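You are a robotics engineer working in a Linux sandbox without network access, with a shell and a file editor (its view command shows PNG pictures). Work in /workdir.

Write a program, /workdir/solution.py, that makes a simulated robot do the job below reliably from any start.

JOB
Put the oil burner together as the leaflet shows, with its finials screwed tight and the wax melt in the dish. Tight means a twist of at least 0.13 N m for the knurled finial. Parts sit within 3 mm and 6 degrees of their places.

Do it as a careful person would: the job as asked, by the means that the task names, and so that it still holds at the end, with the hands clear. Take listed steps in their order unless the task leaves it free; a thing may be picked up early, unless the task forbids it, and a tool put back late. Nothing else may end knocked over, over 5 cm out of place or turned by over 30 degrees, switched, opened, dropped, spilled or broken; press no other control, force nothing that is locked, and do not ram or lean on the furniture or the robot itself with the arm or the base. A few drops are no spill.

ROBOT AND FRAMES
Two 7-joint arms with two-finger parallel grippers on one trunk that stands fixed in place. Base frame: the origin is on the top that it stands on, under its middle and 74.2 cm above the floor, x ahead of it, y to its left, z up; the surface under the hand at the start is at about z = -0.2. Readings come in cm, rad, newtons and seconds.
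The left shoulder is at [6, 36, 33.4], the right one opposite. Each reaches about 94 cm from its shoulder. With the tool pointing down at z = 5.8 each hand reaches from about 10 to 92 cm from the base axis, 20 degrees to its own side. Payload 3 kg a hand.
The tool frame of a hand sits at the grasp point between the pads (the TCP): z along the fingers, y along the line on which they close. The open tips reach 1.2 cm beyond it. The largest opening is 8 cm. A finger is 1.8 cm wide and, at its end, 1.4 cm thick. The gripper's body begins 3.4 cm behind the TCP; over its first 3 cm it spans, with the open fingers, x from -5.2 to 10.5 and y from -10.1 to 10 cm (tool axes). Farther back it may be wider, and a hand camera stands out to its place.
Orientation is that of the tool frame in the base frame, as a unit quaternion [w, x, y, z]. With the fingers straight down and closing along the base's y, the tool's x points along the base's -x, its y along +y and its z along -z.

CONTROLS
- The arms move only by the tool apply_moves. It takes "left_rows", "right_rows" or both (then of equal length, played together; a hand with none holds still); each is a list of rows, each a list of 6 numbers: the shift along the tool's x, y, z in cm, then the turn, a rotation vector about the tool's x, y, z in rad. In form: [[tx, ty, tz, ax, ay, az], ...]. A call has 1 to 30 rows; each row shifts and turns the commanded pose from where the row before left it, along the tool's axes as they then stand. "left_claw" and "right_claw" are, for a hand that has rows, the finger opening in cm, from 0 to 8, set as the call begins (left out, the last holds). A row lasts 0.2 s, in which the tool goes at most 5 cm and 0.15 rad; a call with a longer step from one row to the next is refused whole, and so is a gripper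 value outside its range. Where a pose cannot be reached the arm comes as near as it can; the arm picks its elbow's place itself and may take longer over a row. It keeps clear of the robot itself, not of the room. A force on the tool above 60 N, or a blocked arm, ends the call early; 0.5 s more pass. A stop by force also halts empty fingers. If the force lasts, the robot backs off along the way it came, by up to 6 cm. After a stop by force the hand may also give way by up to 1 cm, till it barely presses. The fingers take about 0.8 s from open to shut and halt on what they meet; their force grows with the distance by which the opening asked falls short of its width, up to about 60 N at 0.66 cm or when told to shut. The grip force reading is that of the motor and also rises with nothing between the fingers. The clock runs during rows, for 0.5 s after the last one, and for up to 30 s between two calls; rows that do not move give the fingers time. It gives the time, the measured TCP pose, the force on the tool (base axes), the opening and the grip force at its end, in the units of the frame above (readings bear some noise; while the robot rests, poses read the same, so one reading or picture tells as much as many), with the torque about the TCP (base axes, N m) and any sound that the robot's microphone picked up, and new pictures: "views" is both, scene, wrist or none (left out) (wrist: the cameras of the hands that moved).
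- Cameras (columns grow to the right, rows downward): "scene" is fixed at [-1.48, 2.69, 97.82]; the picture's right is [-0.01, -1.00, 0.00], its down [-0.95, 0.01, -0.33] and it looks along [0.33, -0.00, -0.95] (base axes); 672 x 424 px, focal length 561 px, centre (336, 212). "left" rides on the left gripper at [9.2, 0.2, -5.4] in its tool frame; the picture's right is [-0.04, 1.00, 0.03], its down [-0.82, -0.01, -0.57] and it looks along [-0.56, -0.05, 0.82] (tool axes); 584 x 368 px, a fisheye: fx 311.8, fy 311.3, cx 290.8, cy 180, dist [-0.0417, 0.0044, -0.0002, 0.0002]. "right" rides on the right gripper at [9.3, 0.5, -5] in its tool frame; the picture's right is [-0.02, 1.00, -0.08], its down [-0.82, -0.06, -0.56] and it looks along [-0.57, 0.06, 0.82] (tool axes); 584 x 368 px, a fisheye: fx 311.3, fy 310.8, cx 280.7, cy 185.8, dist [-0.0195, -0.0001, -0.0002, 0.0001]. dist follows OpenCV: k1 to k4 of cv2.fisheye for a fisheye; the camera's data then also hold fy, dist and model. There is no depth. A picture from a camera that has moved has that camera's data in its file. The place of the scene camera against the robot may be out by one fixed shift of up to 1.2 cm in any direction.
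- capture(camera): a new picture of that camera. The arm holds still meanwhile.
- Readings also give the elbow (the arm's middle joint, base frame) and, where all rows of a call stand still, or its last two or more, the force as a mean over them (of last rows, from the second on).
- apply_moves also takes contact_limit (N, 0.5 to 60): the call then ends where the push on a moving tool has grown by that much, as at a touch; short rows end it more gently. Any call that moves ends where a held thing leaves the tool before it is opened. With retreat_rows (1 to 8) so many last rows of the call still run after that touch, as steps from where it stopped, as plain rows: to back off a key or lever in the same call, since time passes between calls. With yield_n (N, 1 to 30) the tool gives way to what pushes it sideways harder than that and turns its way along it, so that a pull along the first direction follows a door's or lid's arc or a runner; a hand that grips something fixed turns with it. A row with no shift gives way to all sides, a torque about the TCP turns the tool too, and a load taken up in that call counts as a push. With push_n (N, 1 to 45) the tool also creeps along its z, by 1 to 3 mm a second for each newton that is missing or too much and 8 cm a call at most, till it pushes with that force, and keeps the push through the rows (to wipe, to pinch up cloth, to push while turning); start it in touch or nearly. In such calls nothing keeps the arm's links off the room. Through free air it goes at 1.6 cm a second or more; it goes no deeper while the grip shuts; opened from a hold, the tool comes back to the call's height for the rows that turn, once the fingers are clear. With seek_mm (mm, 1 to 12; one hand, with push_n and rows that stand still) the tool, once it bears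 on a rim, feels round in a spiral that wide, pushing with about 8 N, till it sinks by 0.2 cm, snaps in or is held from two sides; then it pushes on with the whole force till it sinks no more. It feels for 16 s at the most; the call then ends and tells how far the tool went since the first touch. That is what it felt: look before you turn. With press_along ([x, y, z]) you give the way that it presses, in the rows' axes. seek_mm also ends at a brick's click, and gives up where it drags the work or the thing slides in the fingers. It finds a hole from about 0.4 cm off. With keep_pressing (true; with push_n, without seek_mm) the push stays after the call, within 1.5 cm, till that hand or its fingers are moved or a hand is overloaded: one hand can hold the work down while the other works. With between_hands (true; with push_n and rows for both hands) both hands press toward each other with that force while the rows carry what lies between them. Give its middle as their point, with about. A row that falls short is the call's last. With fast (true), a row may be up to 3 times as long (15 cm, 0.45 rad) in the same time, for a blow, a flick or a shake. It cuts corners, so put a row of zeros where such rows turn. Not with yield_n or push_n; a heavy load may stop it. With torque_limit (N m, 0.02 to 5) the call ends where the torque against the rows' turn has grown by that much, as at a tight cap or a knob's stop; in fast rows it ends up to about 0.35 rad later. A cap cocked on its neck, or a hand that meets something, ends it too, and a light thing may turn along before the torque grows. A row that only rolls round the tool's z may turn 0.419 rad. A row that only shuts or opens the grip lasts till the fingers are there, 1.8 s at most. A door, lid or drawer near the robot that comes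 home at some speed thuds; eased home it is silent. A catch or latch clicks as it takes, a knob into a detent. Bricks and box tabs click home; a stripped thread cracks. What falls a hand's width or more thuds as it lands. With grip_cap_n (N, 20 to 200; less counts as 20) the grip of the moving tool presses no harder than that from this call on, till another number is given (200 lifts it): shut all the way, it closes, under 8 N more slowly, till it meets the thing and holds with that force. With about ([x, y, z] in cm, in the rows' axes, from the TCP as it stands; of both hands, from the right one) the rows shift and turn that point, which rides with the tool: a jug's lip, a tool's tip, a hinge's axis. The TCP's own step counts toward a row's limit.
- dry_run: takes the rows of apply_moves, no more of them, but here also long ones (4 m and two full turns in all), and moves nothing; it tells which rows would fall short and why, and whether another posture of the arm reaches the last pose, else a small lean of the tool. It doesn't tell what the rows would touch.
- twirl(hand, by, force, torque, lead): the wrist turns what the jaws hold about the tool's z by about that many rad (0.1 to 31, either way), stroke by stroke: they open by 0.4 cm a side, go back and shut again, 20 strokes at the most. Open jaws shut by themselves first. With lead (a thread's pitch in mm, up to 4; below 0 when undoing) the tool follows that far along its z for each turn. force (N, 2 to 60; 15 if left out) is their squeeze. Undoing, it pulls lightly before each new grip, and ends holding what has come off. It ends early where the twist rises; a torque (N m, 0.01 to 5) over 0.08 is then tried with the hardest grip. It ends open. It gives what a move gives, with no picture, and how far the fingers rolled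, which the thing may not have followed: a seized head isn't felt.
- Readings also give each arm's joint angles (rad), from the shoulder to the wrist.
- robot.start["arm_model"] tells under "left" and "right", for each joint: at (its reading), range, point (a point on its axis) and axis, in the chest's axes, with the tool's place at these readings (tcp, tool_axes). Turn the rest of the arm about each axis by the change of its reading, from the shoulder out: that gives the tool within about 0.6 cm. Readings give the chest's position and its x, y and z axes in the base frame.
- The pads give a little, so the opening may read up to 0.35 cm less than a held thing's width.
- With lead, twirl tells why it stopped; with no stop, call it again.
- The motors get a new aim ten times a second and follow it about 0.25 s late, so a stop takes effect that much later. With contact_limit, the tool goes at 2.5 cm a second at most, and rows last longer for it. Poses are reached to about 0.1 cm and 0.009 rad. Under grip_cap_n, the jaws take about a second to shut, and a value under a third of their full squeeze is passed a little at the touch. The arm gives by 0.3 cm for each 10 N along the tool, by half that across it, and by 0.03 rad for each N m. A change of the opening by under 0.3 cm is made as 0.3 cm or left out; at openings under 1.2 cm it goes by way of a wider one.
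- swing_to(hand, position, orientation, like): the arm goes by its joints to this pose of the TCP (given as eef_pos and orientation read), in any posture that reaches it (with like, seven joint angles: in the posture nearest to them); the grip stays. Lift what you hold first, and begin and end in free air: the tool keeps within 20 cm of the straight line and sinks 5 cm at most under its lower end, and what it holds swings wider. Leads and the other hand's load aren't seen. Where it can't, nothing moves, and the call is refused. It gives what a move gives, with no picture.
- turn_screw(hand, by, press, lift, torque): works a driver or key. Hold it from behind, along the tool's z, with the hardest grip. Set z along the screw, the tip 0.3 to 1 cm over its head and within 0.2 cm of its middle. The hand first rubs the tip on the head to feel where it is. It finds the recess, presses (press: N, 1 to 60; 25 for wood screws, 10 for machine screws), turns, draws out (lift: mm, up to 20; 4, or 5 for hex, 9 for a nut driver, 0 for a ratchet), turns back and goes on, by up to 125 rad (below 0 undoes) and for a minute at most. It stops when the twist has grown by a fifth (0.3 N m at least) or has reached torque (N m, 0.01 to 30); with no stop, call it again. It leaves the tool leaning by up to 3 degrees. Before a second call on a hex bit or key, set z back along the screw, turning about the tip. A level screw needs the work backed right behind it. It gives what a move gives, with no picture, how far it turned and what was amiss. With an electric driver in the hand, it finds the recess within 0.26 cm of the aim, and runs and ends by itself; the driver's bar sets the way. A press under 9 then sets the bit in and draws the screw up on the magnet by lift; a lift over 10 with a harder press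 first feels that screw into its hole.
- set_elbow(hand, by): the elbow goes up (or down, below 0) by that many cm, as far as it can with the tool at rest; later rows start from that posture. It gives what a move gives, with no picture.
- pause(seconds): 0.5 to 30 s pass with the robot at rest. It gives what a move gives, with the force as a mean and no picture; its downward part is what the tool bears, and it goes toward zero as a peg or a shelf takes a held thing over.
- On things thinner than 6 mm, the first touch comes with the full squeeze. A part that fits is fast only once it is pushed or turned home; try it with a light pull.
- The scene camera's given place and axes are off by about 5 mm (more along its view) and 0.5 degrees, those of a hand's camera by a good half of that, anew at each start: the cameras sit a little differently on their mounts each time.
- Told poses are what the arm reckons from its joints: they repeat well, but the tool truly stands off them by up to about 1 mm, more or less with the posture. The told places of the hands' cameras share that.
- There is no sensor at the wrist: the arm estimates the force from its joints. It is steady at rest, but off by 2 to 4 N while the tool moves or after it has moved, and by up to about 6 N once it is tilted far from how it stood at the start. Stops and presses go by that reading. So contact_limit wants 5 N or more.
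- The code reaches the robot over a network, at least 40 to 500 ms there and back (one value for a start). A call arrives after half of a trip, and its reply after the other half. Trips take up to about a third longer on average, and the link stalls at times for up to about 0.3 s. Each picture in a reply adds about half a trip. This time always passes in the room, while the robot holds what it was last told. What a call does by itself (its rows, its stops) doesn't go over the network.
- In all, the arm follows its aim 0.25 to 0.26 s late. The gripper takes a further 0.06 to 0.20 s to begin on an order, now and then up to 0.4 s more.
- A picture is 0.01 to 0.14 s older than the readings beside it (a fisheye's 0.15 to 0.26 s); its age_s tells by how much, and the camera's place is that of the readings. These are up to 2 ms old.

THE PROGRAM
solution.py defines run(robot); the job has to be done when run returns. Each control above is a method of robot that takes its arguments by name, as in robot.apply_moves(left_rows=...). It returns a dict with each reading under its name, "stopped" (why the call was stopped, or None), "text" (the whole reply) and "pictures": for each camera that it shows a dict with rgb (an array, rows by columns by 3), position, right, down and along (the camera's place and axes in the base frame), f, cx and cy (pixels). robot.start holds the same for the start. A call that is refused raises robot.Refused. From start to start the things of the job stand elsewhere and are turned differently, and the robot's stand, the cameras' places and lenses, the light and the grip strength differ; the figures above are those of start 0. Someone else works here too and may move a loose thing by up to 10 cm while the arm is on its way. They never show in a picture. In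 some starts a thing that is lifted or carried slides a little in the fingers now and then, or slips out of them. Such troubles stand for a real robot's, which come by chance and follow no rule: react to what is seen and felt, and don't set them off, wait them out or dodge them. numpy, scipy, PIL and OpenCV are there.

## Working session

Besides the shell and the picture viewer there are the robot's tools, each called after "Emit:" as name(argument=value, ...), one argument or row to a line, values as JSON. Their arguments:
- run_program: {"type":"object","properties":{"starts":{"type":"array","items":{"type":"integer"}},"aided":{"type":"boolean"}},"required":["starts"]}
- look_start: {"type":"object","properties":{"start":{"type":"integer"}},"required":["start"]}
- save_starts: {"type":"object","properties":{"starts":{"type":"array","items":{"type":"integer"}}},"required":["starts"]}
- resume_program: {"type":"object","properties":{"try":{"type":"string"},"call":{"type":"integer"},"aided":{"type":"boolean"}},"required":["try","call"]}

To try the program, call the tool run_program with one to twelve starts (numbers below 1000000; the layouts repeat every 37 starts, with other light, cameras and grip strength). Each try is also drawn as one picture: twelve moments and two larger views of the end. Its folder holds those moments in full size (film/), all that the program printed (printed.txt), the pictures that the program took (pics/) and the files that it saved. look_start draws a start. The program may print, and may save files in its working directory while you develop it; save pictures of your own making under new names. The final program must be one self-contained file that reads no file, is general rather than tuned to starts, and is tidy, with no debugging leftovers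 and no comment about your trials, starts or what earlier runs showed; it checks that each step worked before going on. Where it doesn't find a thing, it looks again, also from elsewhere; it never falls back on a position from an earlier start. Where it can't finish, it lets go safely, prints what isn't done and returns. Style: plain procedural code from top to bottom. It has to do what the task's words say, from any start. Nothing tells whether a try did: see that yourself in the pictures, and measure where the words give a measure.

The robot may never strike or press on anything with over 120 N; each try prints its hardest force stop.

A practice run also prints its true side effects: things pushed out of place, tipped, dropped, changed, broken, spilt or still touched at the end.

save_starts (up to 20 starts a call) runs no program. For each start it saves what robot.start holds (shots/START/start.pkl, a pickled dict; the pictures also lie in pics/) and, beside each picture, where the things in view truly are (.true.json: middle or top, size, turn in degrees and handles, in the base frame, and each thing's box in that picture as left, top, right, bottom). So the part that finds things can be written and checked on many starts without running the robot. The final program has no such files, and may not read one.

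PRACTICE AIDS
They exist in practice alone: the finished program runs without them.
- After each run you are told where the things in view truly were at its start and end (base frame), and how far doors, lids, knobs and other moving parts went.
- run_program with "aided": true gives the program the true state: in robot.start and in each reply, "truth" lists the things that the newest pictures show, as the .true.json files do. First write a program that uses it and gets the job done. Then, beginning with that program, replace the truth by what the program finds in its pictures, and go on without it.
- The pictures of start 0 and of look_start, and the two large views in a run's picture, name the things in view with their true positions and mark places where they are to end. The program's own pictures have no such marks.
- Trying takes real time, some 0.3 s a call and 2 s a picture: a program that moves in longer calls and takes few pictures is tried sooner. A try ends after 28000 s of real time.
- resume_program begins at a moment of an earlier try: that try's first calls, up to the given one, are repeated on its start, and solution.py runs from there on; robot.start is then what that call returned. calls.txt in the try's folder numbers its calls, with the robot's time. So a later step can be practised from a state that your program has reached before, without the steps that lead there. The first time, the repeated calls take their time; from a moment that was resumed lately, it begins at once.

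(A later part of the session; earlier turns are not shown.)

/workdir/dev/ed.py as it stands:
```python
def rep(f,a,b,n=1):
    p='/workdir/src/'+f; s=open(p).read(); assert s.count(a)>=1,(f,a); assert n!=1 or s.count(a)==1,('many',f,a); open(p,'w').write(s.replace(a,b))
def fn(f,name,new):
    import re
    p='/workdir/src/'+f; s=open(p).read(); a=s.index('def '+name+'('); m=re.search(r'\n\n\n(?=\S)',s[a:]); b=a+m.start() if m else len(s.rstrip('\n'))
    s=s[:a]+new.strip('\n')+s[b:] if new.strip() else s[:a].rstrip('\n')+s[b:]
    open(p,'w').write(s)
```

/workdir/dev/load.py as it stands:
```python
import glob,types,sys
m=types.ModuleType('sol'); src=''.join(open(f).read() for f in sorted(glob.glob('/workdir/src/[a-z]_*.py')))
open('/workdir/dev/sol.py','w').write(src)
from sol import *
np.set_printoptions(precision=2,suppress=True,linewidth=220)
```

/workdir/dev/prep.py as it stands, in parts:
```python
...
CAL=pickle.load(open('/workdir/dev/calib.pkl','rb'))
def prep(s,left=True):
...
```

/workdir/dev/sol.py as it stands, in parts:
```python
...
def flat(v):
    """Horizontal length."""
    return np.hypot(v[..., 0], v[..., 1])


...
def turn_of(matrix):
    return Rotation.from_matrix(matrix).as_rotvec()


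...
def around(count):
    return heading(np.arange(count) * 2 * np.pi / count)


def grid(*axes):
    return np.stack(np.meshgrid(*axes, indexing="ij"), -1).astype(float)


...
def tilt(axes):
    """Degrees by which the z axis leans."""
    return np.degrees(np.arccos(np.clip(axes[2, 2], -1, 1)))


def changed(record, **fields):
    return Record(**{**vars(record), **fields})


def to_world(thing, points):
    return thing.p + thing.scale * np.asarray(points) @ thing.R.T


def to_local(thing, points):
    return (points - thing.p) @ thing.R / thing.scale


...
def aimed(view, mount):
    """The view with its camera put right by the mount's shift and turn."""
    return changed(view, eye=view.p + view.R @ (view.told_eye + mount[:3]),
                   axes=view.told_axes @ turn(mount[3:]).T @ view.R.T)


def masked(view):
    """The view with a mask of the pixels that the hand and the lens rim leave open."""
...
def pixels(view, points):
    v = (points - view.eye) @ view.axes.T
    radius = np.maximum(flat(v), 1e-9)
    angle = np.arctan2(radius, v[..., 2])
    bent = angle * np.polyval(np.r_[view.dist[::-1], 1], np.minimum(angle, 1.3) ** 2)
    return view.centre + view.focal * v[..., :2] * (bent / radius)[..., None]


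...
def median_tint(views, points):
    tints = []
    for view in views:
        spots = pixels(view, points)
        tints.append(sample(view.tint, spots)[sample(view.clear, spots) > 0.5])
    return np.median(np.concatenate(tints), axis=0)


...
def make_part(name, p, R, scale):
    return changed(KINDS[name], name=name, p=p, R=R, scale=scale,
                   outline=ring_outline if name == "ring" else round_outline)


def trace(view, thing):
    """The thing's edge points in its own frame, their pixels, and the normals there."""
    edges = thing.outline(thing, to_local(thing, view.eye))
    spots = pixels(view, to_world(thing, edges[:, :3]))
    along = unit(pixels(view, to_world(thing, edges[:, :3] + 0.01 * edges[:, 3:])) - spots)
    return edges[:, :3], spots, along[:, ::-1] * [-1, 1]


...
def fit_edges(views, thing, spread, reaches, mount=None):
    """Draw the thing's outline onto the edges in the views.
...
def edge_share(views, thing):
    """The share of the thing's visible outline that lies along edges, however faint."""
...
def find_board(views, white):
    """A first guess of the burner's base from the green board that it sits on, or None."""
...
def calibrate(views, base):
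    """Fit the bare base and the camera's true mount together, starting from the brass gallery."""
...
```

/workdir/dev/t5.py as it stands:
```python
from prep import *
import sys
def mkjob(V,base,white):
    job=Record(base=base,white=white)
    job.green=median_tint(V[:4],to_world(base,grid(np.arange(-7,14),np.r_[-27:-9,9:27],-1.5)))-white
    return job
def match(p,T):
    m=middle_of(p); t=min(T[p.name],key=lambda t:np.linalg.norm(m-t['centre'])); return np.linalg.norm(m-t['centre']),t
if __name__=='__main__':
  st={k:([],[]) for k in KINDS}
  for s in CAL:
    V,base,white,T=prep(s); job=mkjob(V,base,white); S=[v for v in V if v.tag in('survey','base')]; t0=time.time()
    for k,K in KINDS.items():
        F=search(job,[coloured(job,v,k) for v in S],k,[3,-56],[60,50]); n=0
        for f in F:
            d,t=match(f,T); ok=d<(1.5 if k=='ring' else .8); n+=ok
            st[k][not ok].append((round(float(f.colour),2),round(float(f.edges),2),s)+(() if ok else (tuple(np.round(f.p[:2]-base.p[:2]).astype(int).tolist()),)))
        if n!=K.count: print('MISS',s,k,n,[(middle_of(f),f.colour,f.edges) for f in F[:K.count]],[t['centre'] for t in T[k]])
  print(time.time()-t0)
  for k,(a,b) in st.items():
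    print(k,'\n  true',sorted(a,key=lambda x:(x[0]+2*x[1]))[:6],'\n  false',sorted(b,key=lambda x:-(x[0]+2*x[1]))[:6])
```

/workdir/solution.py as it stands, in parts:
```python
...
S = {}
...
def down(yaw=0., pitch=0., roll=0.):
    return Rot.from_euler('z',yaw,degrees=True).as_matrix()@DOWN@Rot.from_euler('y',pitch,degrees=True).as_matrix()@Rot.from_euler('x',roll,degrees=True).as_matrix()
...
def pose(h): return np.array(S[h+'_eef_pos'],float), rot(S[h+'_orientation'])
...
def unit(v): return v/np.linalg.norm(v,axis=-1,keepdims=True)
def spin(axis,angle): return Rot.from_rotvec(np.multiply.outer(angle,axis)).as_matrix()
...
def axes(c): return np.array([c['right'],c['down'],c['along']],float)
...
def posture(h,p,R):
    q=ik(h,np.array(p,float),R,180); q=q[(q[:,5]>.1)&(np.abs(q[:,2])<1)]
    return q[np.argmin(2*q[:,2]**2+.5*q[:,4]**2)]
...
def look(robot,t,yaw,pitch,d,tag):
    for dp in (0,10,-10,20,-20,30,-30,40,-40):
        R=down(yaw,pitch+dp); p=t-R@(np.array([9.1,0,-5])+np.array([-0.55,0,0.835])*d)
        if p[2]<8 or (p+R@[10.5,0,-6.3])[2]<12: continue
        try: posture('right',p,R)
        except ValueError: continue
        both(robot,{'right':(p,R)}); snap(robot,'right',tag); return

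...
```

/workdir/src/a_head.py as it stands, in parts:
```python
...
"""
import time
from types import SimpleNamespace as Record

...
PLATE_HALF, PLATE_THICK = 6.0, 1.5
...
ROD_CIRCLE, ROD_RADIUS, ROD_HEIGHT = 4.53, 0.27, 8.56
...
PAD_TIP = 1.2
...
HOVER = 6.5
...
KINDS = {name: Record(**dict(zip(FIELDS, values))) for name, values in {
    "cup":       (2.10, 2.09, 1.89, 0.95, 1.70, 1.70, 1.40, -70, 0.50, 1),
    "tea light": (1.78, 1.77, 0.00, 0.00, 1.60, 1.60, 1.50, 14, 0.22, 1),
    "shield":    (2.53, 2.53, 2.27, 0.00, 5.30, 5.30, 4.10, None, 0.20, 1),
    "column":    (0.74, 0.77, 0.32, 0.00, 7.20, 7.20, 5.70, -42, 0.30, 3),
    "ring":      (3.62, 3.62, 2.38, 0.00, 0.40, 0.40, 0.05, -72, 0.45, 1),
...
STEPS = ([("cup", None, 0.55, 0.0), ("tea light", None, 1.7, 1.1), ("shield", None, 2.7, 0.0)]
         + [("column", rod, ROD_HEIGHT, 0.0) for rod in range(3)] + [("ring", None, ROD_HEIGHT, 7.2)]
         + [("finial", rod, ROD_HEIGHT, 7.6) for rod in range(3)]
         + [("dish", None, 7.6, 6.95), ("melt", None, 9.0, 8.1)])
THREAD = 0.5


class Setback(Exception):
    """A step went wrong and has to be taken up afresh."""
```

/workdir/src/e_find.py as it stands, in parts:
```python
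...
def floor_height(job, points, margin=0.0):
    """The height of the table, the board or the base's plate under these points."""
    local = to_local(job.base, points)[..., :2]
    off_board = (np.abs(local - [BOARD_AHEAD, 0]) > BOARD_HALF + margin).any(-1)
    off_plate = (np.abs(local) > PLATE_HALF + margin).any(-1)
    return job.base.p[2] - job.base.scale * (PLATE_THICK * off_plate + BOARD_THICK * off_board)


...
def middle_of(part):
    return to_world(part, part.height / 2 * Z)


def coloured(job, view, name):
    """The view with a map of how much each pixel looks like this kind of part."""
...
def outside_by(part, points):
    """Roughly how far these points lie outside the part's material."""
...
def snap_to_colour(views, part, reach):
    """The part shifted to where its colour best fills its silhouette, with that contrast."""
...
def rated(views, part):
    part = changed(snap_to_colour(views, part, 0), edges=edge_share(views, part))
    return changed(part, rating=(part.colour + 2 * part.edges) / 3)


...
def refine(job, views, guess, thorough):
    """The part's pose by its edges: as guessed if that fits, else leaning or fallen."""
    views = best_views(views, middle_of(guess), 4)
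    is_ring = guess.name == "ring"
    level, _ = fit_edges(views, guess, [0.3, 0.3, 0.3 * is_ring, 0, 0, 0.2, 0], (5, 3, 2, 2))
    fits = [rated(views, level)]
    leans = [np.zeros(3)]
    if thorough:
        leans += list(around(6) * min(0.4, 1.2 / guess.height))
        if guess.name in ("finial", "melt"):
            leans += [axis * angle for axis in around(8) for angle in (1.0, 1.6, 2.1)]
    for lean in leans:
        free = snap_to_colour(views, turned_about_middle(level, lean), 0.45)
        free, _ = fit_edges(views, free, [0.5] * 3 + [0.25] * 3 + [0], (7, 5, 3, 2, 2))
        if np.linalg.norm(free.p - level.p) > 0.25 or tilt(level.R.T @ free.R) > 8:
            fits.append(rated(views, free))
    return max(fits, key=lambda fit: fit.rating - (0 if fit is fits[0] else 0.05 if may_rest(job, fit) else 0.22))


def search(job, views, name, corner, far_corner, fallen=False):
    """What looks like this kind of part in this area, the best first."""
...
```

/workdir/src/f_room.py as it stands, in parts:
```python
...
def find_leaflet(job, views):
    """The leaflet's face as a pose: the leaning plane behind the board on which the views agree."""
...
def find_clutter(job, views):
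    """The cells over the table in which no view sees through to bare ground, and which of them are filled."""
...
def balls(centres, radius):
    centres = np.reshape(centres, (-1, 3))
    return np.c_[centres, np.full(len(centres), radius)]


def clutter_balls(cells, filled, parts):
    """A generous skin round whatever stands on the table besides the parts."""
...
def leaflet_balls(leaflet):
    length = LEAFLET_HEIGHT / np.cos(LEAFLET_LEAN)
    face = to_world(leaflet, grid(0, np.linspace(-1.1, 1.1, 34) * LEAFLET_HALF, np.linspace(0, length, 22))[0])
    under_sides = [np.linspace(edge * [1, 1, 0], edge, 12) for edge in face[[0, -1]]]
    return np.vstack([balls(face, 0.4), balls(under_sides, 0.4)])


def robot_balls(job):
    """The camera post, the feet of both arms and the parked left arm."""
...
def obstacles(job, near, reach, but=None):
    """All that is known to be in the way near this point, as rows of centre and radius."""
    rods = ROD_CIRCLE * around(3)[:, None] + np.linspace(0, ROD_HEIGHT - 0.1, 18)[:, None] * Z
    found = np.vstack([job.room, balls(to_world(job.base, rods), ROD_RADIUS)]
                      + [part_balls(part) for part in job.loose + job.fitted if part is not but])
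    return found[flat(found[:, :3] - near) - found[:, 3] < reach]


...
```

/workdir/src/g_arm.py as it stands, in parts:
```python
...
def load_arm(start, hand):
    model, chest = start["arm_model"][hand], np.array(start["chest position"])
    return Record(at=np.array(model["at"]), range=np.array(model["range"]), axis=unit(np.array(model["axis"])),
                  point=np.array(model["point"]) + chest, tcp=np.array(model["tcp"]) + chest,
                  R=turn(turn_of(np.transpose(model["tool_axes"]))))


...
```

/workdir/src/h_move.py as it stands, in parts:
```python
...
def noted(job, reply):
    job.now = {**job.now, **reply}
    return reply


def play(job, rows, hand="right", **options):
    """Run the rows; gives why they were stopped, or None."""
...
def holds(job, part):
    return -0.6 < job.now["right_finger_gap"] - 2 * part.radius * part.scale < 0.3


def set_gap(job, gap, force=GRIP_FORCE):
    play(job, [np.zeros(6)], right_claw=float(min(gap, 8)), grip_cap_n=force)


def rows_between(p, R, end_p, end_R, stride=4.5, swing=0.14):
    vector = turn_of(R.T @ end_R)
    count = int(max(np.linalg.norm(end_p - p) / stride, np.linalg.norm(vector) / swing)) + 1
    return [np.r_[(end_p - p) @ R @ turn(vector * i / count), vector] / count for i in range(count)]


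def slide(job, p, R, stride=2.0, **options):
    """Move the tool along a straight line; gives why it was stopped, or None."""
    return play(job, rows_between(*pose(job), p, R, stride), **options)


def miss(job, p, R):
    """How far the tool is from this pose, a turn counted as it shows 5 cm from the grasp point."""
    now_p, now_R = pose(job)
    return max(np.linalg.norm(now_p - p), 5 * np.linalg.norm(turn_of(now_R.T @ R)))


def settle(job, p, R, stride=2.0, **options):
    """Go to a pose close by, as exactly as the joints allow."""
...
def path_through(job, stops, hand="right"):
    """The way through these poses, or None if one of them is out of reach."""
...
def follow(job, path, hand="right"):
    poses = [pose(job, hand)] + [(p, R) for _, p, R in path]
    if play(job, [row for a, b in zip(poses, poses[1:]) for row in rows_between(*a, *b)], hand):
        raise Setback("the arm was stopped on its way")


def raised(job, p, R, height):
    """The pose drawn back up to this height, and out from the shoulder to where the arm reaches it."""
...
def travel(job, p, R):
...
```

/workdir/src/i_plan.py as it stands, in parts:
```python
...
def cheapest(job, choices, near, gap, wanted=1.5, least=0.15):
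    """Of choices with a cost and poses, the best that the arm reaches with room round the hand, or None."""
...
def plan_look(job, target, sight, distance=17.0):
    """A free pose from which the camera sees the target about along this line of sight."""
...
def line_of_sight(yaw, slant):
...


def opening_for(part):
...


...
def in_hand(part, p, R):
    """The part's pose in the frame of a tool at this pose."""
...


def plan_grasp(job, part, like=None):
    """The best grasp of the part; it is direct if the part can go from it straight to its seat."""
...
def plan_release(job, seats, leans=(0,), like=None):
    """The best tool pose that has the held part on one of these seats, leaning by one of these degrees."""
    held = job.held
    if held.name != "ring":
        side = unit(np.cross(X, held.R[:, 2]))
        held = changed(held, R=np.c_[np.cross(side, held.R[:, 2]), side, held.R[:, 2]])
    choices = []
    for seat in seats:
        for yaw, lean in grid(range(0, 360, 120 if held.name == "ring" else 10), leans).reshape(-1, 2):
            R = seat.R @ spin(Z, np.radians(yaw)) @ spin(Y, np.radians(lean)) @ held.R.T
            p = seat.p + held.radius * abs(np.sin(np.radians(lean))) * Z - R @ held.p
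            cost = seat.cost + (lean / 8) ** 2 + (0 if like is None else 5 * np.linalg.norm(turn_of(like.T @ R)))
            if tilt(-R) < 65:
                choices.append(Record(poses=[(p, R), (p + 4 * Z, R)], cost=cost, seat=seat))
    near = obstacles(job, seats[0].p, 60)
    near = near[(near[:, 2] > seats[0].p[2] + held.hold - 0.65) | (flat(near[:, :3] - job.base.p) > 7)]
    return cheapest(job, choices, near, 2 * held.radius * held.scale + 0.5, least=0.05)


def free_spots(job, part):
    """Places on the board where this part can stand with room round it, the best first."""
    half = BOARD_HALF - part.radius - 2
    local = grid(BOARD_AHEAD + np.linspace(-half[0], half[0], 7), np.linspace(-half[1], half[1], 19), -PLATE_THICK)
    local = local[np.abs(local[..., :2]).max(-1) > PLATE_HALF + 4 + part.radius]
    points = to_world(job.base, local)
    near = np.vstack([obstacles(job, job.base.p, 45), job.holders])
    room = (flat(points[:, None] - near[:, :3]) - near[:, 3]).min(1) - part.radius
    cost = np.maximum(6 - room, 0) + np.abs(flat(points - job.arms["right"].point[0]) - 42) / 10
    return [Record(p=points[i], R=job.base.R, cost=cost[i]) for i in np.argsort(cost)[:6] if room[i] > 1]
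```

```bash
cd /workdir/dev && cat > ../src/j_task.py <<'E'


# ---------------------------------------------------------------- getting to know the table

def clear_the_stage(job):
    """Lift both hands over everything, and park the left one out of the way."""
    for hand in ("left", "right"):
        p, R = pose(job, hand)
        play(job, rows_between(p, R, np.r_[p[:2], max(p[2], 38)], R), hand)
    follow(job, path_through(job, [(np.array(LEFT_PARK), down(30))], "left"), "left")


def survey(job):
    """Pictures of the whole table, each time from other places than the time before."""
    views = []
    for x, y, yaw in SURVEYS[job.surveys % len(SURVEYS)]:
        stop = np.array([x, y, 34.0]), down(yaw, 25)
        if job.room is None:
            follow(job, path_through(job, [stop]))
        else:
            travel(job, *stop)
        if job.now["right_finger_gap"] < 7.5:
            set_gap(job, 8)
        views.append(look(job))
    job.surveys += 1
    return views


def find_base(job):
    """Find the base, measure it and the camera's mount from close by, and take stock of the parts."""
    views = []
    while job.base is None:
        if job.surveys >= len(SURVEYS):
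            raise Setback("the work board is not to be seen")
        views += survey(job)
        job.white = median_tint(views, grid(np.arange(7, 14), np.arange(-20, 21), 0))
        job.base = find_board(views, job.white)
    cloth = to_world(job.base, grid(np.arange(-7, 14), np.r_[-27:-9, 9:27], -PLATE_THICK))
    job.green = median_tint(views, cloth) - job.white
    job.eye = views[0].told_eye
    for stops in ([], [(0, 25), (60, -15), (120, 20), (180, 0), (-40, -5)]):
        for yaw, pitch in stops:
            travel(job, *plan_look(job, job.base.p + 3 * Z, line_of_sight(yaw, 32 - pitch), 20))
            views.append(look(job))
        job.base, job.mount = calibrate([aimed(view, np.zeros(6)) for view in views], job.base)
        views = [masked(aimed(view, job.mount)) for view in views]
        take_stock(job, views)
    if edge_share(views, job.base) < 0.5:
        raise Setback("the burner's base is not to be made out")


def is_new(job, part, but=None):
    """Whether this sighting is good, and of something other than the parts that are known."""
    points = to_world(part, np.outer([0.2, 0.5, 0.8], part.height * Z))
    return part.rating > SURE and all(outside_by(other, points).min() > 0.2
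                                      for other in job.loose + job.fitted if other is not but)


def take_stock(job, views):
    """Find the loose parts, and map what else stands on the table."""
    job.leaflet = find_leaflet(job, [view for view in views if view.eye[2] > 35])
    cells, filled = find_clutter(job, views)
    tall = cells[filled & (cells[..., 2] > 12)]
    job.loose = []
    for name in sorted(KINDS, key=lambda name: (name == "shield", -KINDS[name].radius)):
        tinted = [coloured(job, view, name) for view in views]
        for fallen in (False, True):
            for part in search(job, tinted, name, *TABLE_AREA, fallen) if missing(job, name) else []:
                middle = middle_of(part)
                on_clutter = name == "shield" and part.rating < 0.55 and (flat(tall - middle) < 2).any()
                if missing(job, name) and not on_clutter:
                    part = refine(job, tinted, part.rest, True)
                    job.loose += [part] if is_new(job, part) else []
    if job.base.bare:
        job.holders = holder_balls(job)
    job.room = np.vstack([robot_balls(job), leaflet_balls(job.leaflet), clutter_balls(cells, filled, job.loose),
                          job.holders])


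def missing(job, name):
    return KINDS[name].count - sum(part.name == name for part in job.loose + job.fitted)


def holder_balls(job):
    """The rails under the ring and the pegs by the columns."""
    found = [np.zeros((0, 4))]
    for part in job.loose:
        if part.name == "ring":
            found.append(balls(part.p + grid(np.linspace(-4.5, 4.5, 19), [-3, 3], -0.4) @ job.base.R.T, 0.3))
        if part.name == "column":
            found.append(balls(part.p + 1.5 * around(8), 0.5))
    return np.vstack(found)


def check_base(job, views):
    """Follow the base if the board has slid; gives whether it is to be seen about where it was."""
    span = np.linspace(-0.6, 0.6, 3)
    for shifts in (np.zeros((1, 3)), grid(span, span, 0).reshape(-1, 3)):
        fits = [fit_edges(views, changed(job.base, p=job.base.p + shift), [0.1, 0.1, 0, 0, 0, 0.01, 0], (7, 4, 2, 2))[0]
                for shift in shifts]
        base = max(fits, key=lambda fit: edge_share(views, fit))
        if edge_share(views, base) > 0.5:
            job.fitted = [changed(part, p=to_world(base, to_local(job.base, part.p))) for part in job.fitted]
            job.base = base
            return True
    return False


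# ---------------------------------------------------------------- picking up

def sight(job, view, part):
    """The part as this view shows it, where it was or else nearby; None if it is gone."""
    still, _ = fit_edges([view], snap_to_colour([view], part, 0.45), [0.2, 0.2, 0, 0, 0, 0.1, 0], (5, 3, 2))
    still = rated([view], still)
    if still.rating > 0.55:
        return still
    middle = middle_of(part)
    for fallen in (False, True):
        for found in search(job, [view], part.name, middle - 12, middle + 12, fallen):
            if found.rating > still.rating + 0.1 and is_new(job, found, but=part):
                return found
    return still if is_new(job, still, but=part) else None


def close_in(job, part):
    """Look at the part from two sides, ending right over it; gives the grasp that fits what is seen last."""
    views, like = [], None
    for _ in range(7):
        grasp = plan_grasp(job, part, like)
        if grasp is not None and len(views) > 1 and miss(job, *grasp.poses[-1]) < 1:
            return grasp
        if grasp is not None and views:
            travel(job, *grasp.poses[-1])
            like = grasp.poses[-1][1]
        else:
            R = pose(job)[1] if grasp is None else grasp.poses[0][1]
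            yaw, now = [np.degrees(np.arctan2(-axes[0, 1], axes[1, 1])) for axes in (R, pose(job)[1])]
            side = 60 if (now + 100) % 360 >= (yaw + 100) % 360 else -60
            travel(job, *plan_look(job, middle_of(part), line_of_sight(yaw + side, 35)))
        if abs(job.now["right_finger_gap"] - opening_for(part)) > 0.3:
            set_gap(job, opening_for(part))
        view = coloured(job, look(job), part.name)
        seen = sight(job, view, part)
        if seen is None:
            job.loose = [other for other in job.loose if other is not part]
            raise Setback(f"the {part.name} is no longer where it was")
        shift = (middle_of(seen) - middle_of(part)) * [1, 1, 0]
        views = (views if flat(shift) < 0.5 else []) + [view]
        rest = changed(seen.rest, p=seen.rest.p + (middle_of(seen) - middle_of(seen.rest)) * [1, 1, 0])
        vars(part).update(vars(refine(job, views, rest, True)))
    raise Setback(f"there is no grasp of the {part.name}")


def pick_up(job, part, grasp):
    p, R = grasp.poses[0]
    settle(job, p - (part.height - part.hold + 1) * R[:, 2], R, 0.5, contact_limit=8)
    settle(job, p, R, 0.25, contact_limit=8)
    held = in_hand(part, *pose(job))
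    set_gap(job, 0)
    if not holds(job, part):
        raise Setback(f"the fingers missed the {part.name}")
    job.loose = [other for other in job.loose if other is not part]
    job.held = changed(held, p=held.p - to_world(held, held.hold * Z) * Y)
    if slide(job, p + 1.5 * Z, R, 0.5, contact_limit=15) or slide(job, p + 1.5 * Z - 5 * R[:, 2], R):
        raise Setback(f"the {part.name} does not come free")


def easiest(job, name):
    """The loose part of this kind with the best grasp."""
    parts = [part for part in job.loose if part.name == name]
    if len(parts) > 1:
        parts.sort(key=lambda part: getattr(plan_grasp(job, part), "cost", np.inf))
    return parts[0]


# ---------------------------------------------------------------- putting down

def check_grip(job):
    """See how the part sits in the fingers by now, and where the base stands behind it."""
    view, held = coloured(job, look(job), job.held.name), job.held
    own = changed(view, eye=(view.eye - view.p) @ view.R, axes=view.axes @ view.R)
    spread = [0.2, 0.03, 0.2, 0, 0.1, 0.1 * (held.name == "ring"), 0]
    touch = to_world(held, held.hold * Z)
    fits = []
    for aside, slid, swung in grid((0, -0.4, 0.4), (0, -0.4, 0.4, 0.8, 1.2), (0, -0.2, 0.2)).reshape(-1, 3):
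        guess = changed(held, p=touch + spin(Y, swung) @ (held.p - touch) + [aside, 0, slid], R=spin(Y, swung) @ held.R)
        fit, _ = fit_edges([own], guess, spread, (8, 5, 3, 2))
        fits.append(changed(fit, edges=edge_share([own], fit) - 0.1 * np.linalg.norm(fit.p - held.p)))
        if fits[0].edges > 0.6:
            break
    fit = max(fits, key=lambda fit: fit.edges)
    has_slid = np.linalg.norm(fit.p - held.p) > 0.12 and fit.edges > edge_share([own], held) + 0.08
    if fit.edges > 0.3 and (has_slid or held.name in ("ring", "column")):
        job.held = fit
    behind = view.clear.copy()
    cv2.fillConvexPoly(behind, cv2.convexHull(trace(own, job.held)[1].astype(np.int32)), 0)
    return changed(view, clear=behind)


def lower(job, height, mouth):
    """Lower the tool by feel to this height, slowly at the height mouth; gives by how much it stays above."""
    for goal, stride in ((max(mouth - 0.6, height + 0.6), 0.12), (height + 0.6, 0.35), (height - 0.5, 0.12)):
        p, R = pose(job)
        if p[2] > goal + 0.3 and slide(job, np.r_[p[:2], goal], R, stride, contact_limit=6):
            break
    return pose(job)[0][2] - height


def let_go(job, back):
    """Open the fingers and draw the hand back by this shift; gives the part where it was left."""
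    p, R = pose(job)
    held, job.held = job.held, None
    set_gap(job, 2 * held.radius * held.scale + 0.6)
    slide(job, p + 2 * unit(back), R, 0.7)
    slide(job, p + back, R)
    return changed(held, p=p + R @ held.p, R=R @ held.R)


def set_aside(job):
    """Stand the held part upright on a free spot of the board, where it can be taken again."""
    tips_at = np.degrees(np.arctan2(2 * job.held.radius, job.held.height))
    leans = [lean for lean in range(-20, 21, 10) if abs(lean) < 0.55 * tips_at]
    release = plan_release(job, free_spots(job, job.held), leans)
    travel(job, *release.poses[1])
    check_grip(job)
    p, R = plan_release(job, [release.seat], leans, like=release.poses[0][1]).poses[0]
    slide(job, p + Z, R, 0.5, contact_limit=8)
    lower(job, p[2], p[2])
    part = let_go(job, -HOVER * R[:, 2])
    part = make_part(part.name, release.seat.p, part.R if tilt(part.R) < 1 else np.eye(3), part.scale)
    job.loose.append(changed(part, rest=part))


def seat_of(job, step):
    """The step's part as it stands when it is home."""
    name, rod, _, home = step
    place = np.zeros(3) if rod is None else ROD_CIRCLE * around(3)[rod]
    return changed(make_part(name, to_world(job.base, place + home * Z), job.base.R, job.base.scale), cost=0.0)


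def put_home(job, step):
    """Bring the held part over its seat, lower it by feel and let go of it."""
    name, _, meets, home = step
    scale = job.base.scale
    over = (ROD_HEIGHT + (3 if name in ("dish", "melt") else 1.8) - home) * scale
    mouth = (meets - home) * scale
    short = THREAD * (name == "finial")

    def release_pose(like):
        return plan_release(job, [seat_of(job, step)], like=like).poses[0]

    p, R = release_pose(None)
    travel(job, p + over * Z, R)
    for _ in range(3):
        check_base(job, [check_grip(job)])
        p, R = release_pose(R)
        if pose(job)[0][2] > p[2] + mouth + 4:
            settle(job, p + over * Z, R)
            settle(job, p + (mouth + 1) * Z, R, 0.5, contact_limit=8)
            check_grip(job)
            p, R = release_pose(R)
        settle(job, p + (mouth + 0.35) * Z, R, 0.4, contact_limit=8)
        above = lower(job, p[2] + short, p[2] + mouth)
        if above > 0.25:
            play(job, [np.zeros(6)] * 2, push_n=8, seek_mm=3, press_along=(-R[2]).tolist())
            above = lower(job, p[2] + short, p[2] + mouth)
        if abs(above) < 0.25:
            let_go(job, max(over, HOVER) * Z)
            return
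        slide(job, np.r_[pose(job)[0][:2], p[2] + mouth + 1.2], R, 0.7)
    raise Setback(f"the {name} does not go home")


def see_seat(job, step):
    """The step's part as it is seen at or about its seat, or None; it says whether it is seated."""
    views = []
    for again in range(3):
        seat = seat_of(job, step)
        view = look(job)
        if again or np.linalg.norm(pixels(view, middle_of(seat)) - view.centre) > 100 or view.eye[2] > 32:
            R = pose(job)[1]
            yaw = (np.degrees(np.arctan2(-R[0, 1], R[1, 1])) + 100) % 360 - 100
            sight_line = line_of_sight(yaw + (60 if yaw < 100 else -120), 25)
            travel(job, *plan_look(job, middle_of(seat), sight_line))
            view = look(job)
        views.append(coloured(job, view, seat.name))
        check_base(job, views)
        seat = seat_of(job, step)
        fit = rated(views, fit_edges(views, seat, [0.15] * 3 + [0.04] * 3 + [0], (5, 3, 2, 2))[0])
        if fit.edges > 0.4 and np.linalg.norm(middle_of(fit) - middle_of(seat)) < 0.25 and tilt(fit.R) < 5:
            return changed(fit, seated=True)
    guesses = [snap_to_colour(views, changed(seat, p=seat.p + up * Z), 1.5) for up in (0, 0.5, 1.0)]
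    fit = max((refine(job, views, guess, True) for guess in guesses), key=lambda fit: fit.rating)
    return changed(fit, seated=False) if fit.rating > SURE else None


def screw_down(job, step):
    """Run the finial down its rod in long strokes of the wrist, then tighten it."""
    arm, width = job.arms["right"], 2 * KINDS["finial"].radius * job.base.scale
    p = seat_of(job, step).p + (PAD_TIP + 0.4) * Z
    R = pose(job)[1]
    R = down(np.degrees(np.arctan2(-R[0, 1], R[1, 1])))
    travel(job, p + 3 * Z, R)
    set_gap(job, width + 0.9)
    settle(job, p, R, 0.4, contact_limit=8)

    def roll_to(angle, **options):
        by = (angle - job.now["right_joint angles"][6])
        count = int(abs(by) / 0.4) + 1
        return play(job, [np.r_[np.zeros(5), by / count]] * count, **options)

    for _ in range(10):
        roll_to(arm.range[6, 0] + 0.35)
        settle(job, p, down(np.degrees(np.arctan2(-pose(job)[1][0, 1], pose(job)[1][1, 1]))))
        set_gap(job, 0)
        if abs(job.now["right_finger_gap"] - width) > 0.4:
            raise Setback("the finial is not on its rod")
        snug = roll_to(arm.range[6, 1] - 0.35, torque_limit=0.1)
        set_gap(job, width + 0.9)
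        if snug:
            break
    roll_to(arm.range[6].mean())
    R = down(np.degrees(np.arctan2(-pose(job)[1][0, 1], pose(job)[1][1, 1])))
    settle(job, p, R)
    set_gap(job, width + 0.9, force=200)
    for _ in range(4):
        reply = noted(job, job.robot.twirl(hand="right", by=5, force=15, torque=TIGHT, lead=1))
        if "rose to the torque" in str(reply["stopped"]):
            slide(job, p + HOVER * Z, pose(job)[1], 1.5)
            return
    raise Setback("the finial does not come tight")


# ---------------------------------------------------------------- the job

def back_out(job):
    """After a setback: draw the hand up, and set down what it still holds."""
    p, R = pose(job)
    if job.held is None and job.now["right_finger_force"] > 5:
        set_gap(job, job.now["right_finger_gap"] + 0.9)
    reach = 2 if job.held is None else job.held.p[2] + 1.5
    if flat(p - job.base.p) < 9:
        slide(job, np.r_[p[:2], max(p[2], job.base.p[2] + ROD_HEIGHT + 1.5 + reach)], R, 0.5, contact_limit=20)
    elif p[2] < floor_height(job, p) + 8:
        slide(job, p - 5 * R[:, 2], R, 0.5, contact_limit=20)
    if job.held is not None:
        set_aside(job)


def try_step(job, step):
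    """One go at a step; gives whether its part is home."""
    name = step[0]
    if not job.carried:
        if not any(part.name == name for part in job.loose):
            take_stock(job, survey(job))
            return False
        part = job.next if job.next is not None else easiest(job, name)
        job.next = None
        grasp = close_in(job, part)
        pick_up(job, part, grasp)
        if not grasp.direct:
            set_aside(job)
            job.next = job.loose[-1]
            return False
        job.carried = True
        put_home(job, step)
        if name == "finial":
            screw_down(job, step)
    part = see_seat(job, step) if missing(job, name) else None
    job.carried = False
    if part is None:
        return False
    (job.fitted if part.seated else job.loose).append(part)
    job.next = None if part.seated else part
    return part.seated


def do_step(job, step):
    set_back = False
    for _ in range(10):
        try:
            if set_back:
                back_out(job)
            set_back = False
            if try_step(job, step):
                return
        except (Setback, job.robot.Refused) as trouble:
            print(f"{step[0]}: {trouble}")
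            set_back = True
    raise Setback(f"the {step[0]} could not be fitted")


def leave(job):
    """End with empty fingers, well over the work."""
    try:
        back_out(job)
    except (Setback, job.robot.Refused) as trouble:
        print(trouble)
    if job.held is not None:
        lower(job, floor_height(job, pose(job)[0]), 0)
        let_go(job, HOVER * Z)
    slide(job, *raised(job, *pose(job), 28))


def run(robot):
    job = Record(robot=robot, now=dict(robot.start), arms={hand: load_arm(robot.start, hand) for hand in ("left", "right")},
                 mount=np.zeros(6), surveys=0, base=None, room=None, loose=[], fitted=[], held=None,
                 next=None, carried=False)
    try:
        clear_the_stage(job)
        find_base(job)
        for step in STEPS:
            do_step(job, step)
            job.base.bare = False
    except (Setback, robot.Refused) as trouble:
        print(f"Stopped: {trouble}. Not done: " + ", ".join(step[0] for step in STEPS[len(job.fitted):]))
    if job.room is not None:
        leave(job)
E
python3 - <<'E'
from ed import *
rep('a_head.py','''THREAD = 0.5
''','''THREAD = 0.5  # how far a finial runs down its rod
TIGHT = 0.27  # N m, with a margin over what the job asks for

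SURE = 0.42  # the rating from which a sighting counts
TABLE_AREA = (3, -56), (60, 50)
LEFT_PARK = (35.0, 62.0, 48.0)
SURVEYS = [[(47, -10, 0), (47, -38, 0), (27, -38, 0), (27, -10, 0), (27, 20, 0), (47, 20, 0)],
           [(36, 26, 60), (18, 8, 120), (20, -16, 150), (34, -34, -60), (44, -24, -20), (42, 4, 20)]]
''')
rep('e_find.py','''    is_ring = guess.name == "ring"
''','''    guess = changed(guess, rest=changed(guess, rest=None))
    is_ring = guess.name == "ring"
''')
rep('i_plan.py','''    return cheapest(job, choices, near, 2 * held.radius * held.scale + 0.5, least=0.05)
''','''    best = cheapest(job, choices, near, 2 * held.radius * held.scale + 0.6, least=0.05)
    if best is None:
        raise Setback(f"there is no room to put the {held.name} down")
    return best
''')
rep('i_plan.py','np.vstack([obstacles(job, job.base.p, 45), job.holders])','obstacles(job, job.base.p, 45)')
rep('a_head.py','import time\n','')
E
sed -i 's/^import glob,types,sys/import glob,types,sys,time/' load.py
cat > hooks.py <<'E'


# ---- DEV HOOKS
import pickle, time, traceback
np.set_printoptions(precision=2, suppress=True, linewidth=200)
_LOG, _TXT, _J = [], [], [None]
_NAMES = {'cup': 'candle cup', 'tea light': 'tea light', 'shield': 'wind shield', 'ring': 'dish ring', 'column': 'wooden column', 'dish': 'ceramic dish', 'melt': 'wax melt', 'finial': 'finial'}
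def _say(*a):
    _TXT.append(f"{_J[0].now['clock']:.0f} " + ' '.join(f'{x:.2f}' if isinstance(x, (float, np.floating)) else str(x) for x in a))
def _err(part):
    T = [t for t in _J[0].now.get('truth') or [] if _NAMES[part.name] in t['name']]
    m = middle_of(part); s = f"{part.name}{m} t{tilt(part.R):.0f} c{getattr(part,'colour',0):.2f} e{getattr(part,'edges',0):.2f}"
    if not T: return s
    t = min(T, key=lambda t: np.linalg.norm(m - t['centre'])); return s + f" err{m - t['centre']} T{t['tilt']}"
def _wrap(name, after):
    f = globals()[name]
    def g(job, *a, **k):
        _J[0] = job; before = dict(vars(job))
        try: r = f(job, *a, **k)
        except Setback as e:
            if not getattr(e, 'said', 0): _say('SETBACK', name, e); e.said = 1
            raise
        after(job, r, before, *a, **k); return r
    globals()[name] = g
def _plain(x): return {k: v for k, v in vars(x).items() if k not in ('outline', 'rest')} if x is not None else None
def _look(job, v, b):
    c = dict(job.now['pictures']['right']); c['rgb'] = cv2.imencode('.png', c['rgb'])[1]
    c.update(p=v.p, R=v.R, gap=v.gap, truth=job.now.get('truth'), mount=job.mount, base=_plain(job.base), held=_plain(job.held), clock=job.now['clock'],
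             white=getattr(job, 'white', None), green=getattr(job, 'green', None), q=job.now['right_joint angles'], ql=job.now['left_joint angles'],
             tag=[f.name for f in traceback.extract_stack() if f.name not in ('g', '_look')][-1], loose=[_plain(p) for p in job.loose], fitted=[_plain(p) for p in job.fitted])
    _LOG.append(c)
def _world(job, h):
    p, R = pose(job); return changed(h, p=p + R @ h.p, R=R @ h.R)
def _play(job, r, b, rows, hand='right', **k):
    t = job.now['text']
    if r or 'out of reach' in t or 'heard' in t or 'seek_mm' in k:
        _say('  stop', pose(job)[0], job.now['right_wrist_force'], list(k), [l[:110] for l in t.split('\n') if not l.startswith(('left_', 'right_', 'chest', 'clock', 'right joints', 'left joints', 'stops so', 'stopped in'))])
_wrap('look', _look); _wrap('play', _play)
_wrap('take_stock', lambda job, r, b, v: _say('stock #%d' % len(_LOG), job.base.p, job.base.scale, job.mount, *['\n     ' + _err(p) for p in job.loose]))
_wrap('sight', lambda job, r, b, v, p: _say('  sight #%d' % (len(_LOG) - 1), r and _err(r)))
_wrap('close_in', lambda job, r, b, p: _say('GRASP', _err(p), 'direct', r.direct, 'room', r.room, 'tilt', tilt(-r.poses[0][1]), 'cost', r.cost))
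_wrap('pick_up', lambda job, r, b, p, g: _say('  held', job.now['right_finger_gap'], _err(_world(job, job.held))))
_wrap('check_grip', lambda job, r, b: _say('  grip #%d' % (len(_LOG) - 1), job.held.p - b['held'].p, np.degrees(turn_of(job.held.R @ b['held'].R.T)), _err(_world(job, job.held))))
_wrap('check_base', lambda job, r, b, v: _say('  base', r, job.base.p - b['base'].p, edge_share(v, job.base)))
_wrap('lower', lambda job, r, b, *a: _say('  lower', r))
_wrap('see_seat', lambda job, r, b, s, *a: _say('SEAT #%d' % (len(_LOG) - 1), r and (r.seated, r.p - seat_of(job, s).p, _err(r))))
_wrap('set_aside', lambda job, r, b: _say('ASIDE', _err(job.loose[-1])))
_wrap('screw_down', lambda job, r, b, s: _say('SCREWED'))
_wrap('travel', lambda job, r, b, p, R: None)
_wrap('try_step', lambda job, r, b, s: None)
_run = run
def run(robot):
    try: _run(robot)
    except Exception: print(traceback.format_exc()[-700:])
    finally:
        pickle.dump(_LOG, open('log.pkl', 'wb')); open('log.txt', 'w').write('\n'.join(_TXT) + '\n')
        print('fitted', len(_J[0].fitted), 'clock', _J[0].now['clock'], 'cpu', round(time.process_time()))
E
cat > build.sh <<'E'
#!/bin/bash
cd /workdir; if [ "$1" = final ]; then cat src/[a-z]_*.py > solution.py; else cat src/[a-z]_*.py dev/hooks.py > solution.py; fi
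python3 -c "import ast;ast.parse(open('solution.py').read())"; wc -l solution.py
E
chmod +x build.sh; ./build.sh
cat > t9.py <<'E'
# offline check of the planners on the collected surveys
from t5 import *
st=pickle.load(open('../shots/0/start.pkl','rb'))
arms={h:load_arm(st,h) for h in('left','right')}
print([[posture(arms['right'],np.array([x,y,34.]),down(w,25)) is not None for x,y,w in S] for S in SURVEYS])
for s in (map(int,sys.argv[1:]) if sys.argv[1:] else CAL):
    V,base,white,T=prep(s); job=mkjob(V,base,white); S=[v for v in V if v.tag in('survey','base')]; t0=time.time()
    job.arms=arms; job.now=dict(st); job.now['left_joint angles']=posture(arms['left'],np.array(LEFT_PARK),down(30)); job.fitted=[]; job.eye=S[0].told_eye
    take_stock(job,S); o=f'{s} {len(job.loose)} {time.time()-t0:.1f}s '
    for p in job.loose:
        t0=time.time(); g=plan_grasp(job,p)
        if g is None: o+=f'\n   {p.name}{p.p.round()} NONE'
        elif not g.direct or g.room<.8 or time.time()-t0>1: 
            h=in_hand(p,*g.poses[0]); o+=f'\n   {p.name}{p.p.round()} t{tilt(p.R):.0f} d{g.direct} room {g.room:.1f} tool {tilt(-g.poses[0][1]):.0f} pitch {np.degrees(np.arctan2(h.R[0,2],-h.R[2,2])):.0f} {time.time()-t0:.1f}s'
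            if not g.direct:
                job.held=h; t0=time.time()
                try: r=plan_release(job,free_spots(job,h),(-20,-10,0,10,20)); o+=f' -> {r.seat.p.round()} room {r.room:.1f} tilt {tilt(-r.poses[0][1]):.0f} {time.time()-t0:.1f}s'
                except Setback as e: o+=' NO RELEASE'
    print(o)
E
time python3 t9.py
```

```text
1473 solution.py
[[True, True, True, True, True, True], [False, True, True, True, True, True]]
0 12 9.0s 
   ring[38. 24.  2.] NONE
   tea light[ 12. -12.  -0.] t0 dFalse room 1.5 tool 30 pitch 30 0.3s -> [ 40. -20.   1.] room 1.5 tilt 30 0.1s
   melt[ 27. -23.   1.] t0 dFalse room 1.5 tool 20 pitch 20 0.3s -> [ 40. -21.   1.] room 1.5 tilt 20 0.2s
   finial[  9. -22.  -0.] t0 dFalse room 1.3 tool 40 pitch 40 0.3s -> [ 40. -21.   1.] room 1.5 tilt 40 0.2s
   finial[ 47. -14.   0.] t22 dFalse room 1.5 tool 2 pitch -20 0.1s -> [33. -7.  1.] room 1.5 tilt 20 0.5s
1 12 9.7s 
   ring[36. 10.  1.] t0 dTrue room 0.7 tool 0 pitch 0 0.0s
   dish[ 18. -46.  -1.] t0 dFalse room 1.5 tool 40 pitch 40 0.3s -> [ 39. -24.   0.] room 1.5 tilt 30 0.3s
   cup[  8. -16.  -1.] t0 dFalse room 1.3 tool 40 pitch 40 0.5s -> [ 39. -22.   0.] room 1.5 tilt 40 0.1s
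   tea light[ 23. -30.   0.] t0 dFalse room 1.1 tool 50 pitch 50 0.4s -> [39. -5.  0.] room 1.4 tilt 50 0.1s
   shield[ 32. -28.   0.] t0 dFalse room 1.5 tool 20 pitch 20 0.4s -> [ 39. -24.   0.] room 1.5 tilt 20 0.2s
2 12 9.6s 
   ring[37. 20.  1.] t0 dTrue room 0.7 tool 0 pitch 0 0.0s
   tea light[ 18. -22.   0.] t22 dFalse room 1.5 tool 36 pitch 50 0.3s -> [ 31. -27.   0.] room 1.4 tilt 50 0.2s
   finial[ 21. -28.   0.] t0 dFalse room 1.5 tool 40 pitch 40 0.5s -> [ 41. -18.   0.] room 1.5 tilt 40 0.2s
4 12 9.4s 
   ring[34. 26.  2.] t0 dTrue room 0.6 tool 0 pitch 0 0.0s
   dish[ 19. -32.  -0.] t0 dFalse room 1.2 tool 50 pitch 50 0.3s -> [32. -6.  1.] room 1.5 tilt 50 0.1s
   tea light[15. -0. -0.] t0 dTrue room 0.4 tool 10 pitch -10 0.1s
   finial[ 52. -14.  -0.] NONE
   finial[ 15. -19.  -0.] t0 dFalse room 1.5 tool 30 pitch 30 0.4s -> [ 41. -15.   1.] room 1.5 tilt 30 0.3s
8 12 9.5s 
   ring[35. 24.  1.] t0 dTrue room 0.6 tool 0 pitch 0 0.0s
   tea light[ 10. -11.  -0.] t0 dFalse room 1.5 tool 30 pitch 30 0.2s -> [39.  4.  0.] room 1.3 tilt 30 0.1s
   finial[ 21. -29.  -0.] t0 dFalse room 0.2 tool 50 pitch 50 0.3s -> [ 38. -23.   0.] room 1.0 tilt 50 0.2s
   finial[ 16. -24.   0.] t0 dFalse room 1.5 tool 40 pitch 40 0.4s -> [ 38. -23.   0.] room 1.4 tilt 40 0.2s
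   shield[ 30. -32.  -0.] t0 dFalse room 1.5 tool 20 pitch 20 0.4s -> [ 21. -15.   0.] room 1.5 tilt 20 0.2s
10 12 9.2s 
   ring[32. 23.  1.] t0 dTrue room 0.7 tool 0 pitch 0 0.0s
   dish[ 41. -28.  -0.] NONE
   cup[15.  7. -0.] t23 dFalse room 0.7 tool 14 pitch -20 0.1s -> [ 32. -20.   0.] room 1.3 tilt 20 0.2s
   tea light[ 19. -18.   0.] t0 dFalse room 1.5 tool 30 pitch 30 0.5s -> [38.  7.  0.] room 1.5 tilt 30 0.1s
   melt[ 24. -35.  -1.] t0 dFalse room 1.5 tool 30 pitch 30 0.4s -> [38.  7.  0.] room 1.5 tilt 30 0.2s
   finial[39. -3.  0.] t0 dTrue room 0.4 tool 0 pitch 0 0.1s
   finial[ 41. -22.   0.] NONE
   finial[39. -6.  0.] t0 dTrue room 0.4 tool 10 pitch 10 0.1s
13 12 9.7s 
   ring[42. 24.  1.] t0 dTrue room 0.5 tool 0 pitch 0 0.0s
   dish[ 23. -33.  -1.] t0 dFalse room 1.5 tool 40 pitch 40 0.5s -> [ 31. -10.  -0.] room 1.4 tilt 40 0.1s
   cup[ 8. -4. -1.] NONE
   tea light[ 25. -16.  -0.] t0 dFalse room 1.5 tool 20 pitch 20 0.4s -> [ 34. -11.  -0.] room 1.5 tilt 20 0.1s
   finial[ 14. -20.  -1.] t0 dFalse room 1.5 tool 30 pitch 30 0.4s -> [34. -8. -0.] room 1.5 tilt 30 0.1s
   finial[ 40. -20.  -0.] t0 dTrue room 0.7 tool 0 pitch 0 0.2s
16 12 8.6s 
   ring[38. 10.  1.] t0 dTrue room 0.6 tool 0 pitch 0 0.0s
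   dish[ 49. -37.  -1.] t0 dFalse room 0.9 tool 20 pitch -20 0.2s -> [ 34. -31.   0.] room 1.5 tilt 20 0.2s
   cup[14. -1. -1.] t0 dFalse room 1.1 tool 20 pitch -20 0.1s -> [ 37. -32.   0.] room 1.5 tilt 20 0.2s
   tea light[ 26. -22.   0.] t0 dFalse room 1.5 tool 20 pitch 20 0.3s -> [ 38. -32.   0.] room 1.5 tilt 20 0.1s
   melt[ 30. -46.  -1.] t0 dFalse room 1.1 tool 20 pitch 20 0.2s -> [ 38. -33.   0.] room 1.5 tilt 20 0.1s
   finial[ 39. -41.   0.] NONE
   finial[ 45. -10.   1.] NONE
17 12 8.7s 
   tea light[20. -8.  1.] t20 dFalse room 1.5 tool 7 pitch 20 0.1s -> [24.  1.  1.] room 1.5 tilt 20 0.1s
   finial[ 18. -22.  -0.] t0 dFalse room 1.5 tool 30 pitch 30 0.4s -> [23.  0.  1.] room 1.3 tilt 30 0.1s
18 12 8.5s 
   ring[37. 24.  2.] t0 dTrue room 0.6 tool 0 pitch 0 0.0s
   dish[ 21. -22.   1.] t0 dFalse room 1.5 tool 30 pitch 30 0.5s -> [27. -9.  1.] room 1.5 tilt 30 0.1s
   finial[ 28. -34.  -0.] t0 dFalse room 1.5 tool 30 pitch 30 0.3s -> [26. -7.  1.] room 1.5 tilt 30 0.2s
   finial[ 18. -34.  -0.] t0 dFalse room 0.4 tool 50 pitch 50 0.2s -> [ 23. -10.   1.] room 0.9 tilt 50 0.3s
21 12 9.7s 
   ring[40. 15.  2.] t0 dTrue room 0.6 tool 0 pitch 0 0.0s
   tea light[ 19. -20.   0.] t21 dFalse room 1.5 tool 27 pitch 40 0.4s -> [ 37. -20.   0.] room 1.2 tilt 40 0.1s
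24 12 9.7s 
   ring[35. 18.  1.] t0 dTrue room 0.5 tool 0 pitch 0 0.0s
   dish[ 32. -29.   0.] t0 dFalse room 1.5 tool 20 pitch 20 0.4s -> [ 42. -23.   0.] room 1.5 tilt 20 0.1s
   cup[17. -9. -1.] t0 dFalse room 1.4 tool 10 pitch 10 0.2s -> [ 43. -21.   0.] room 1.5 tilt 10 0.1s
   tea light[ 21. -25.  -0.] t14 dFalse room 1.5 tool 32 pitch 40 0.4s -> [ 44. -27.   0.] room 1.5 tilt 40 0.2s
30 12 10.9s 
   ring[35. 19.  1.] t0 dTrue room 0.6 tool 0 pitch 0 0.0s
   cup[16. -2. -1.] t0 dFalse room 0.8 tool 20 pitch 20 0.1s -> [ 29. -13.  -0.] room 1.5 tilt 20 0.1s
   finial[ 50. -25.  -1.] t0 dTrue room 0.3 tool 10 pitch 10 0.2s
   finial[ 25. -33.  -1.] t0 dFalse room 1.4 tool 30 pitch 30 0.4s -> [ 31. -11.  -0.] room 1.5 tilt 30 0.1s
   shield[ 18. -25.  -0.] t12 dFalse room 1.5 tool 44 pitch 50 0.3s -> [ 29. -13.  -0.] room 1.5 tilt 50 0.2s
33 12 9.5s 
   ring[41. 12.  1.] t0 dTrue room 0.5 tool 0 pitch 0 0.0s
   cup[ 12. -13.  -1.] t0 dFalse room 1.5 tool 30 pitch 30 0.3s -> [ 28. -21.   0.] room 1.5 tilt 30 0.1s
   tea light[ 27. -31.   0.] t0 dFalse room 1.5 tool 30 pitch 30 0.5s -> [ 43. -13.   0.] room 1.3 tilt 30 0.1s
   finial[ 20. -37.  -1.] t0 dFalse room 1.1 tool 40 pitch 40 0.1s -> [ 40. -34.   0.] room 1.5 tilt 40 0.2s
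52 12 10.1s 
   ring[40. 11.  1.] t0 dTrue room 0.5 tool 0 pitch 0 0.0s
   dish[ 17. -46.  -1.] t0 dFalse room 1.5 tool 40 pitch 40 0.3s -> [ 32. -34.   0.] room 1.5 tilt 40 0.1s
   cup[ 27. -28.   0.] t0 dFalse room 1.5 tool 30 pitch 30 0.5s -> [ 32. -35.   0.] room 1.5 tilt 30 0.1s
   tea light[ 14. -20.  -1.] t0 dFalse room 1.5 tool 40 pitch 40 0.5s -> [42. -3.  0.] room 1.5 tilt 40 0.1s
56 12 9.2s 
   ring[39. 11.  1.] t0 dTrue room 0.3 tool 0 pitch 0 0.0s
   dish[ 24. -46.  -1.] t0 dFalse room 1.5 tool 30 pitch 30 0.2s -> [ 39. -32.  -0.] room 1.5 tilt 30 0.1s
   tea light[ 26. -23.  -0.] t0 dFalse room 1.5 tool 30 pitch 30 0.3s -> [ 43. -33.  -0.] room 1.5 tilt 30 0.1s
real	3m16.226s
user	3m15.881s
sys	0m0.291s
```

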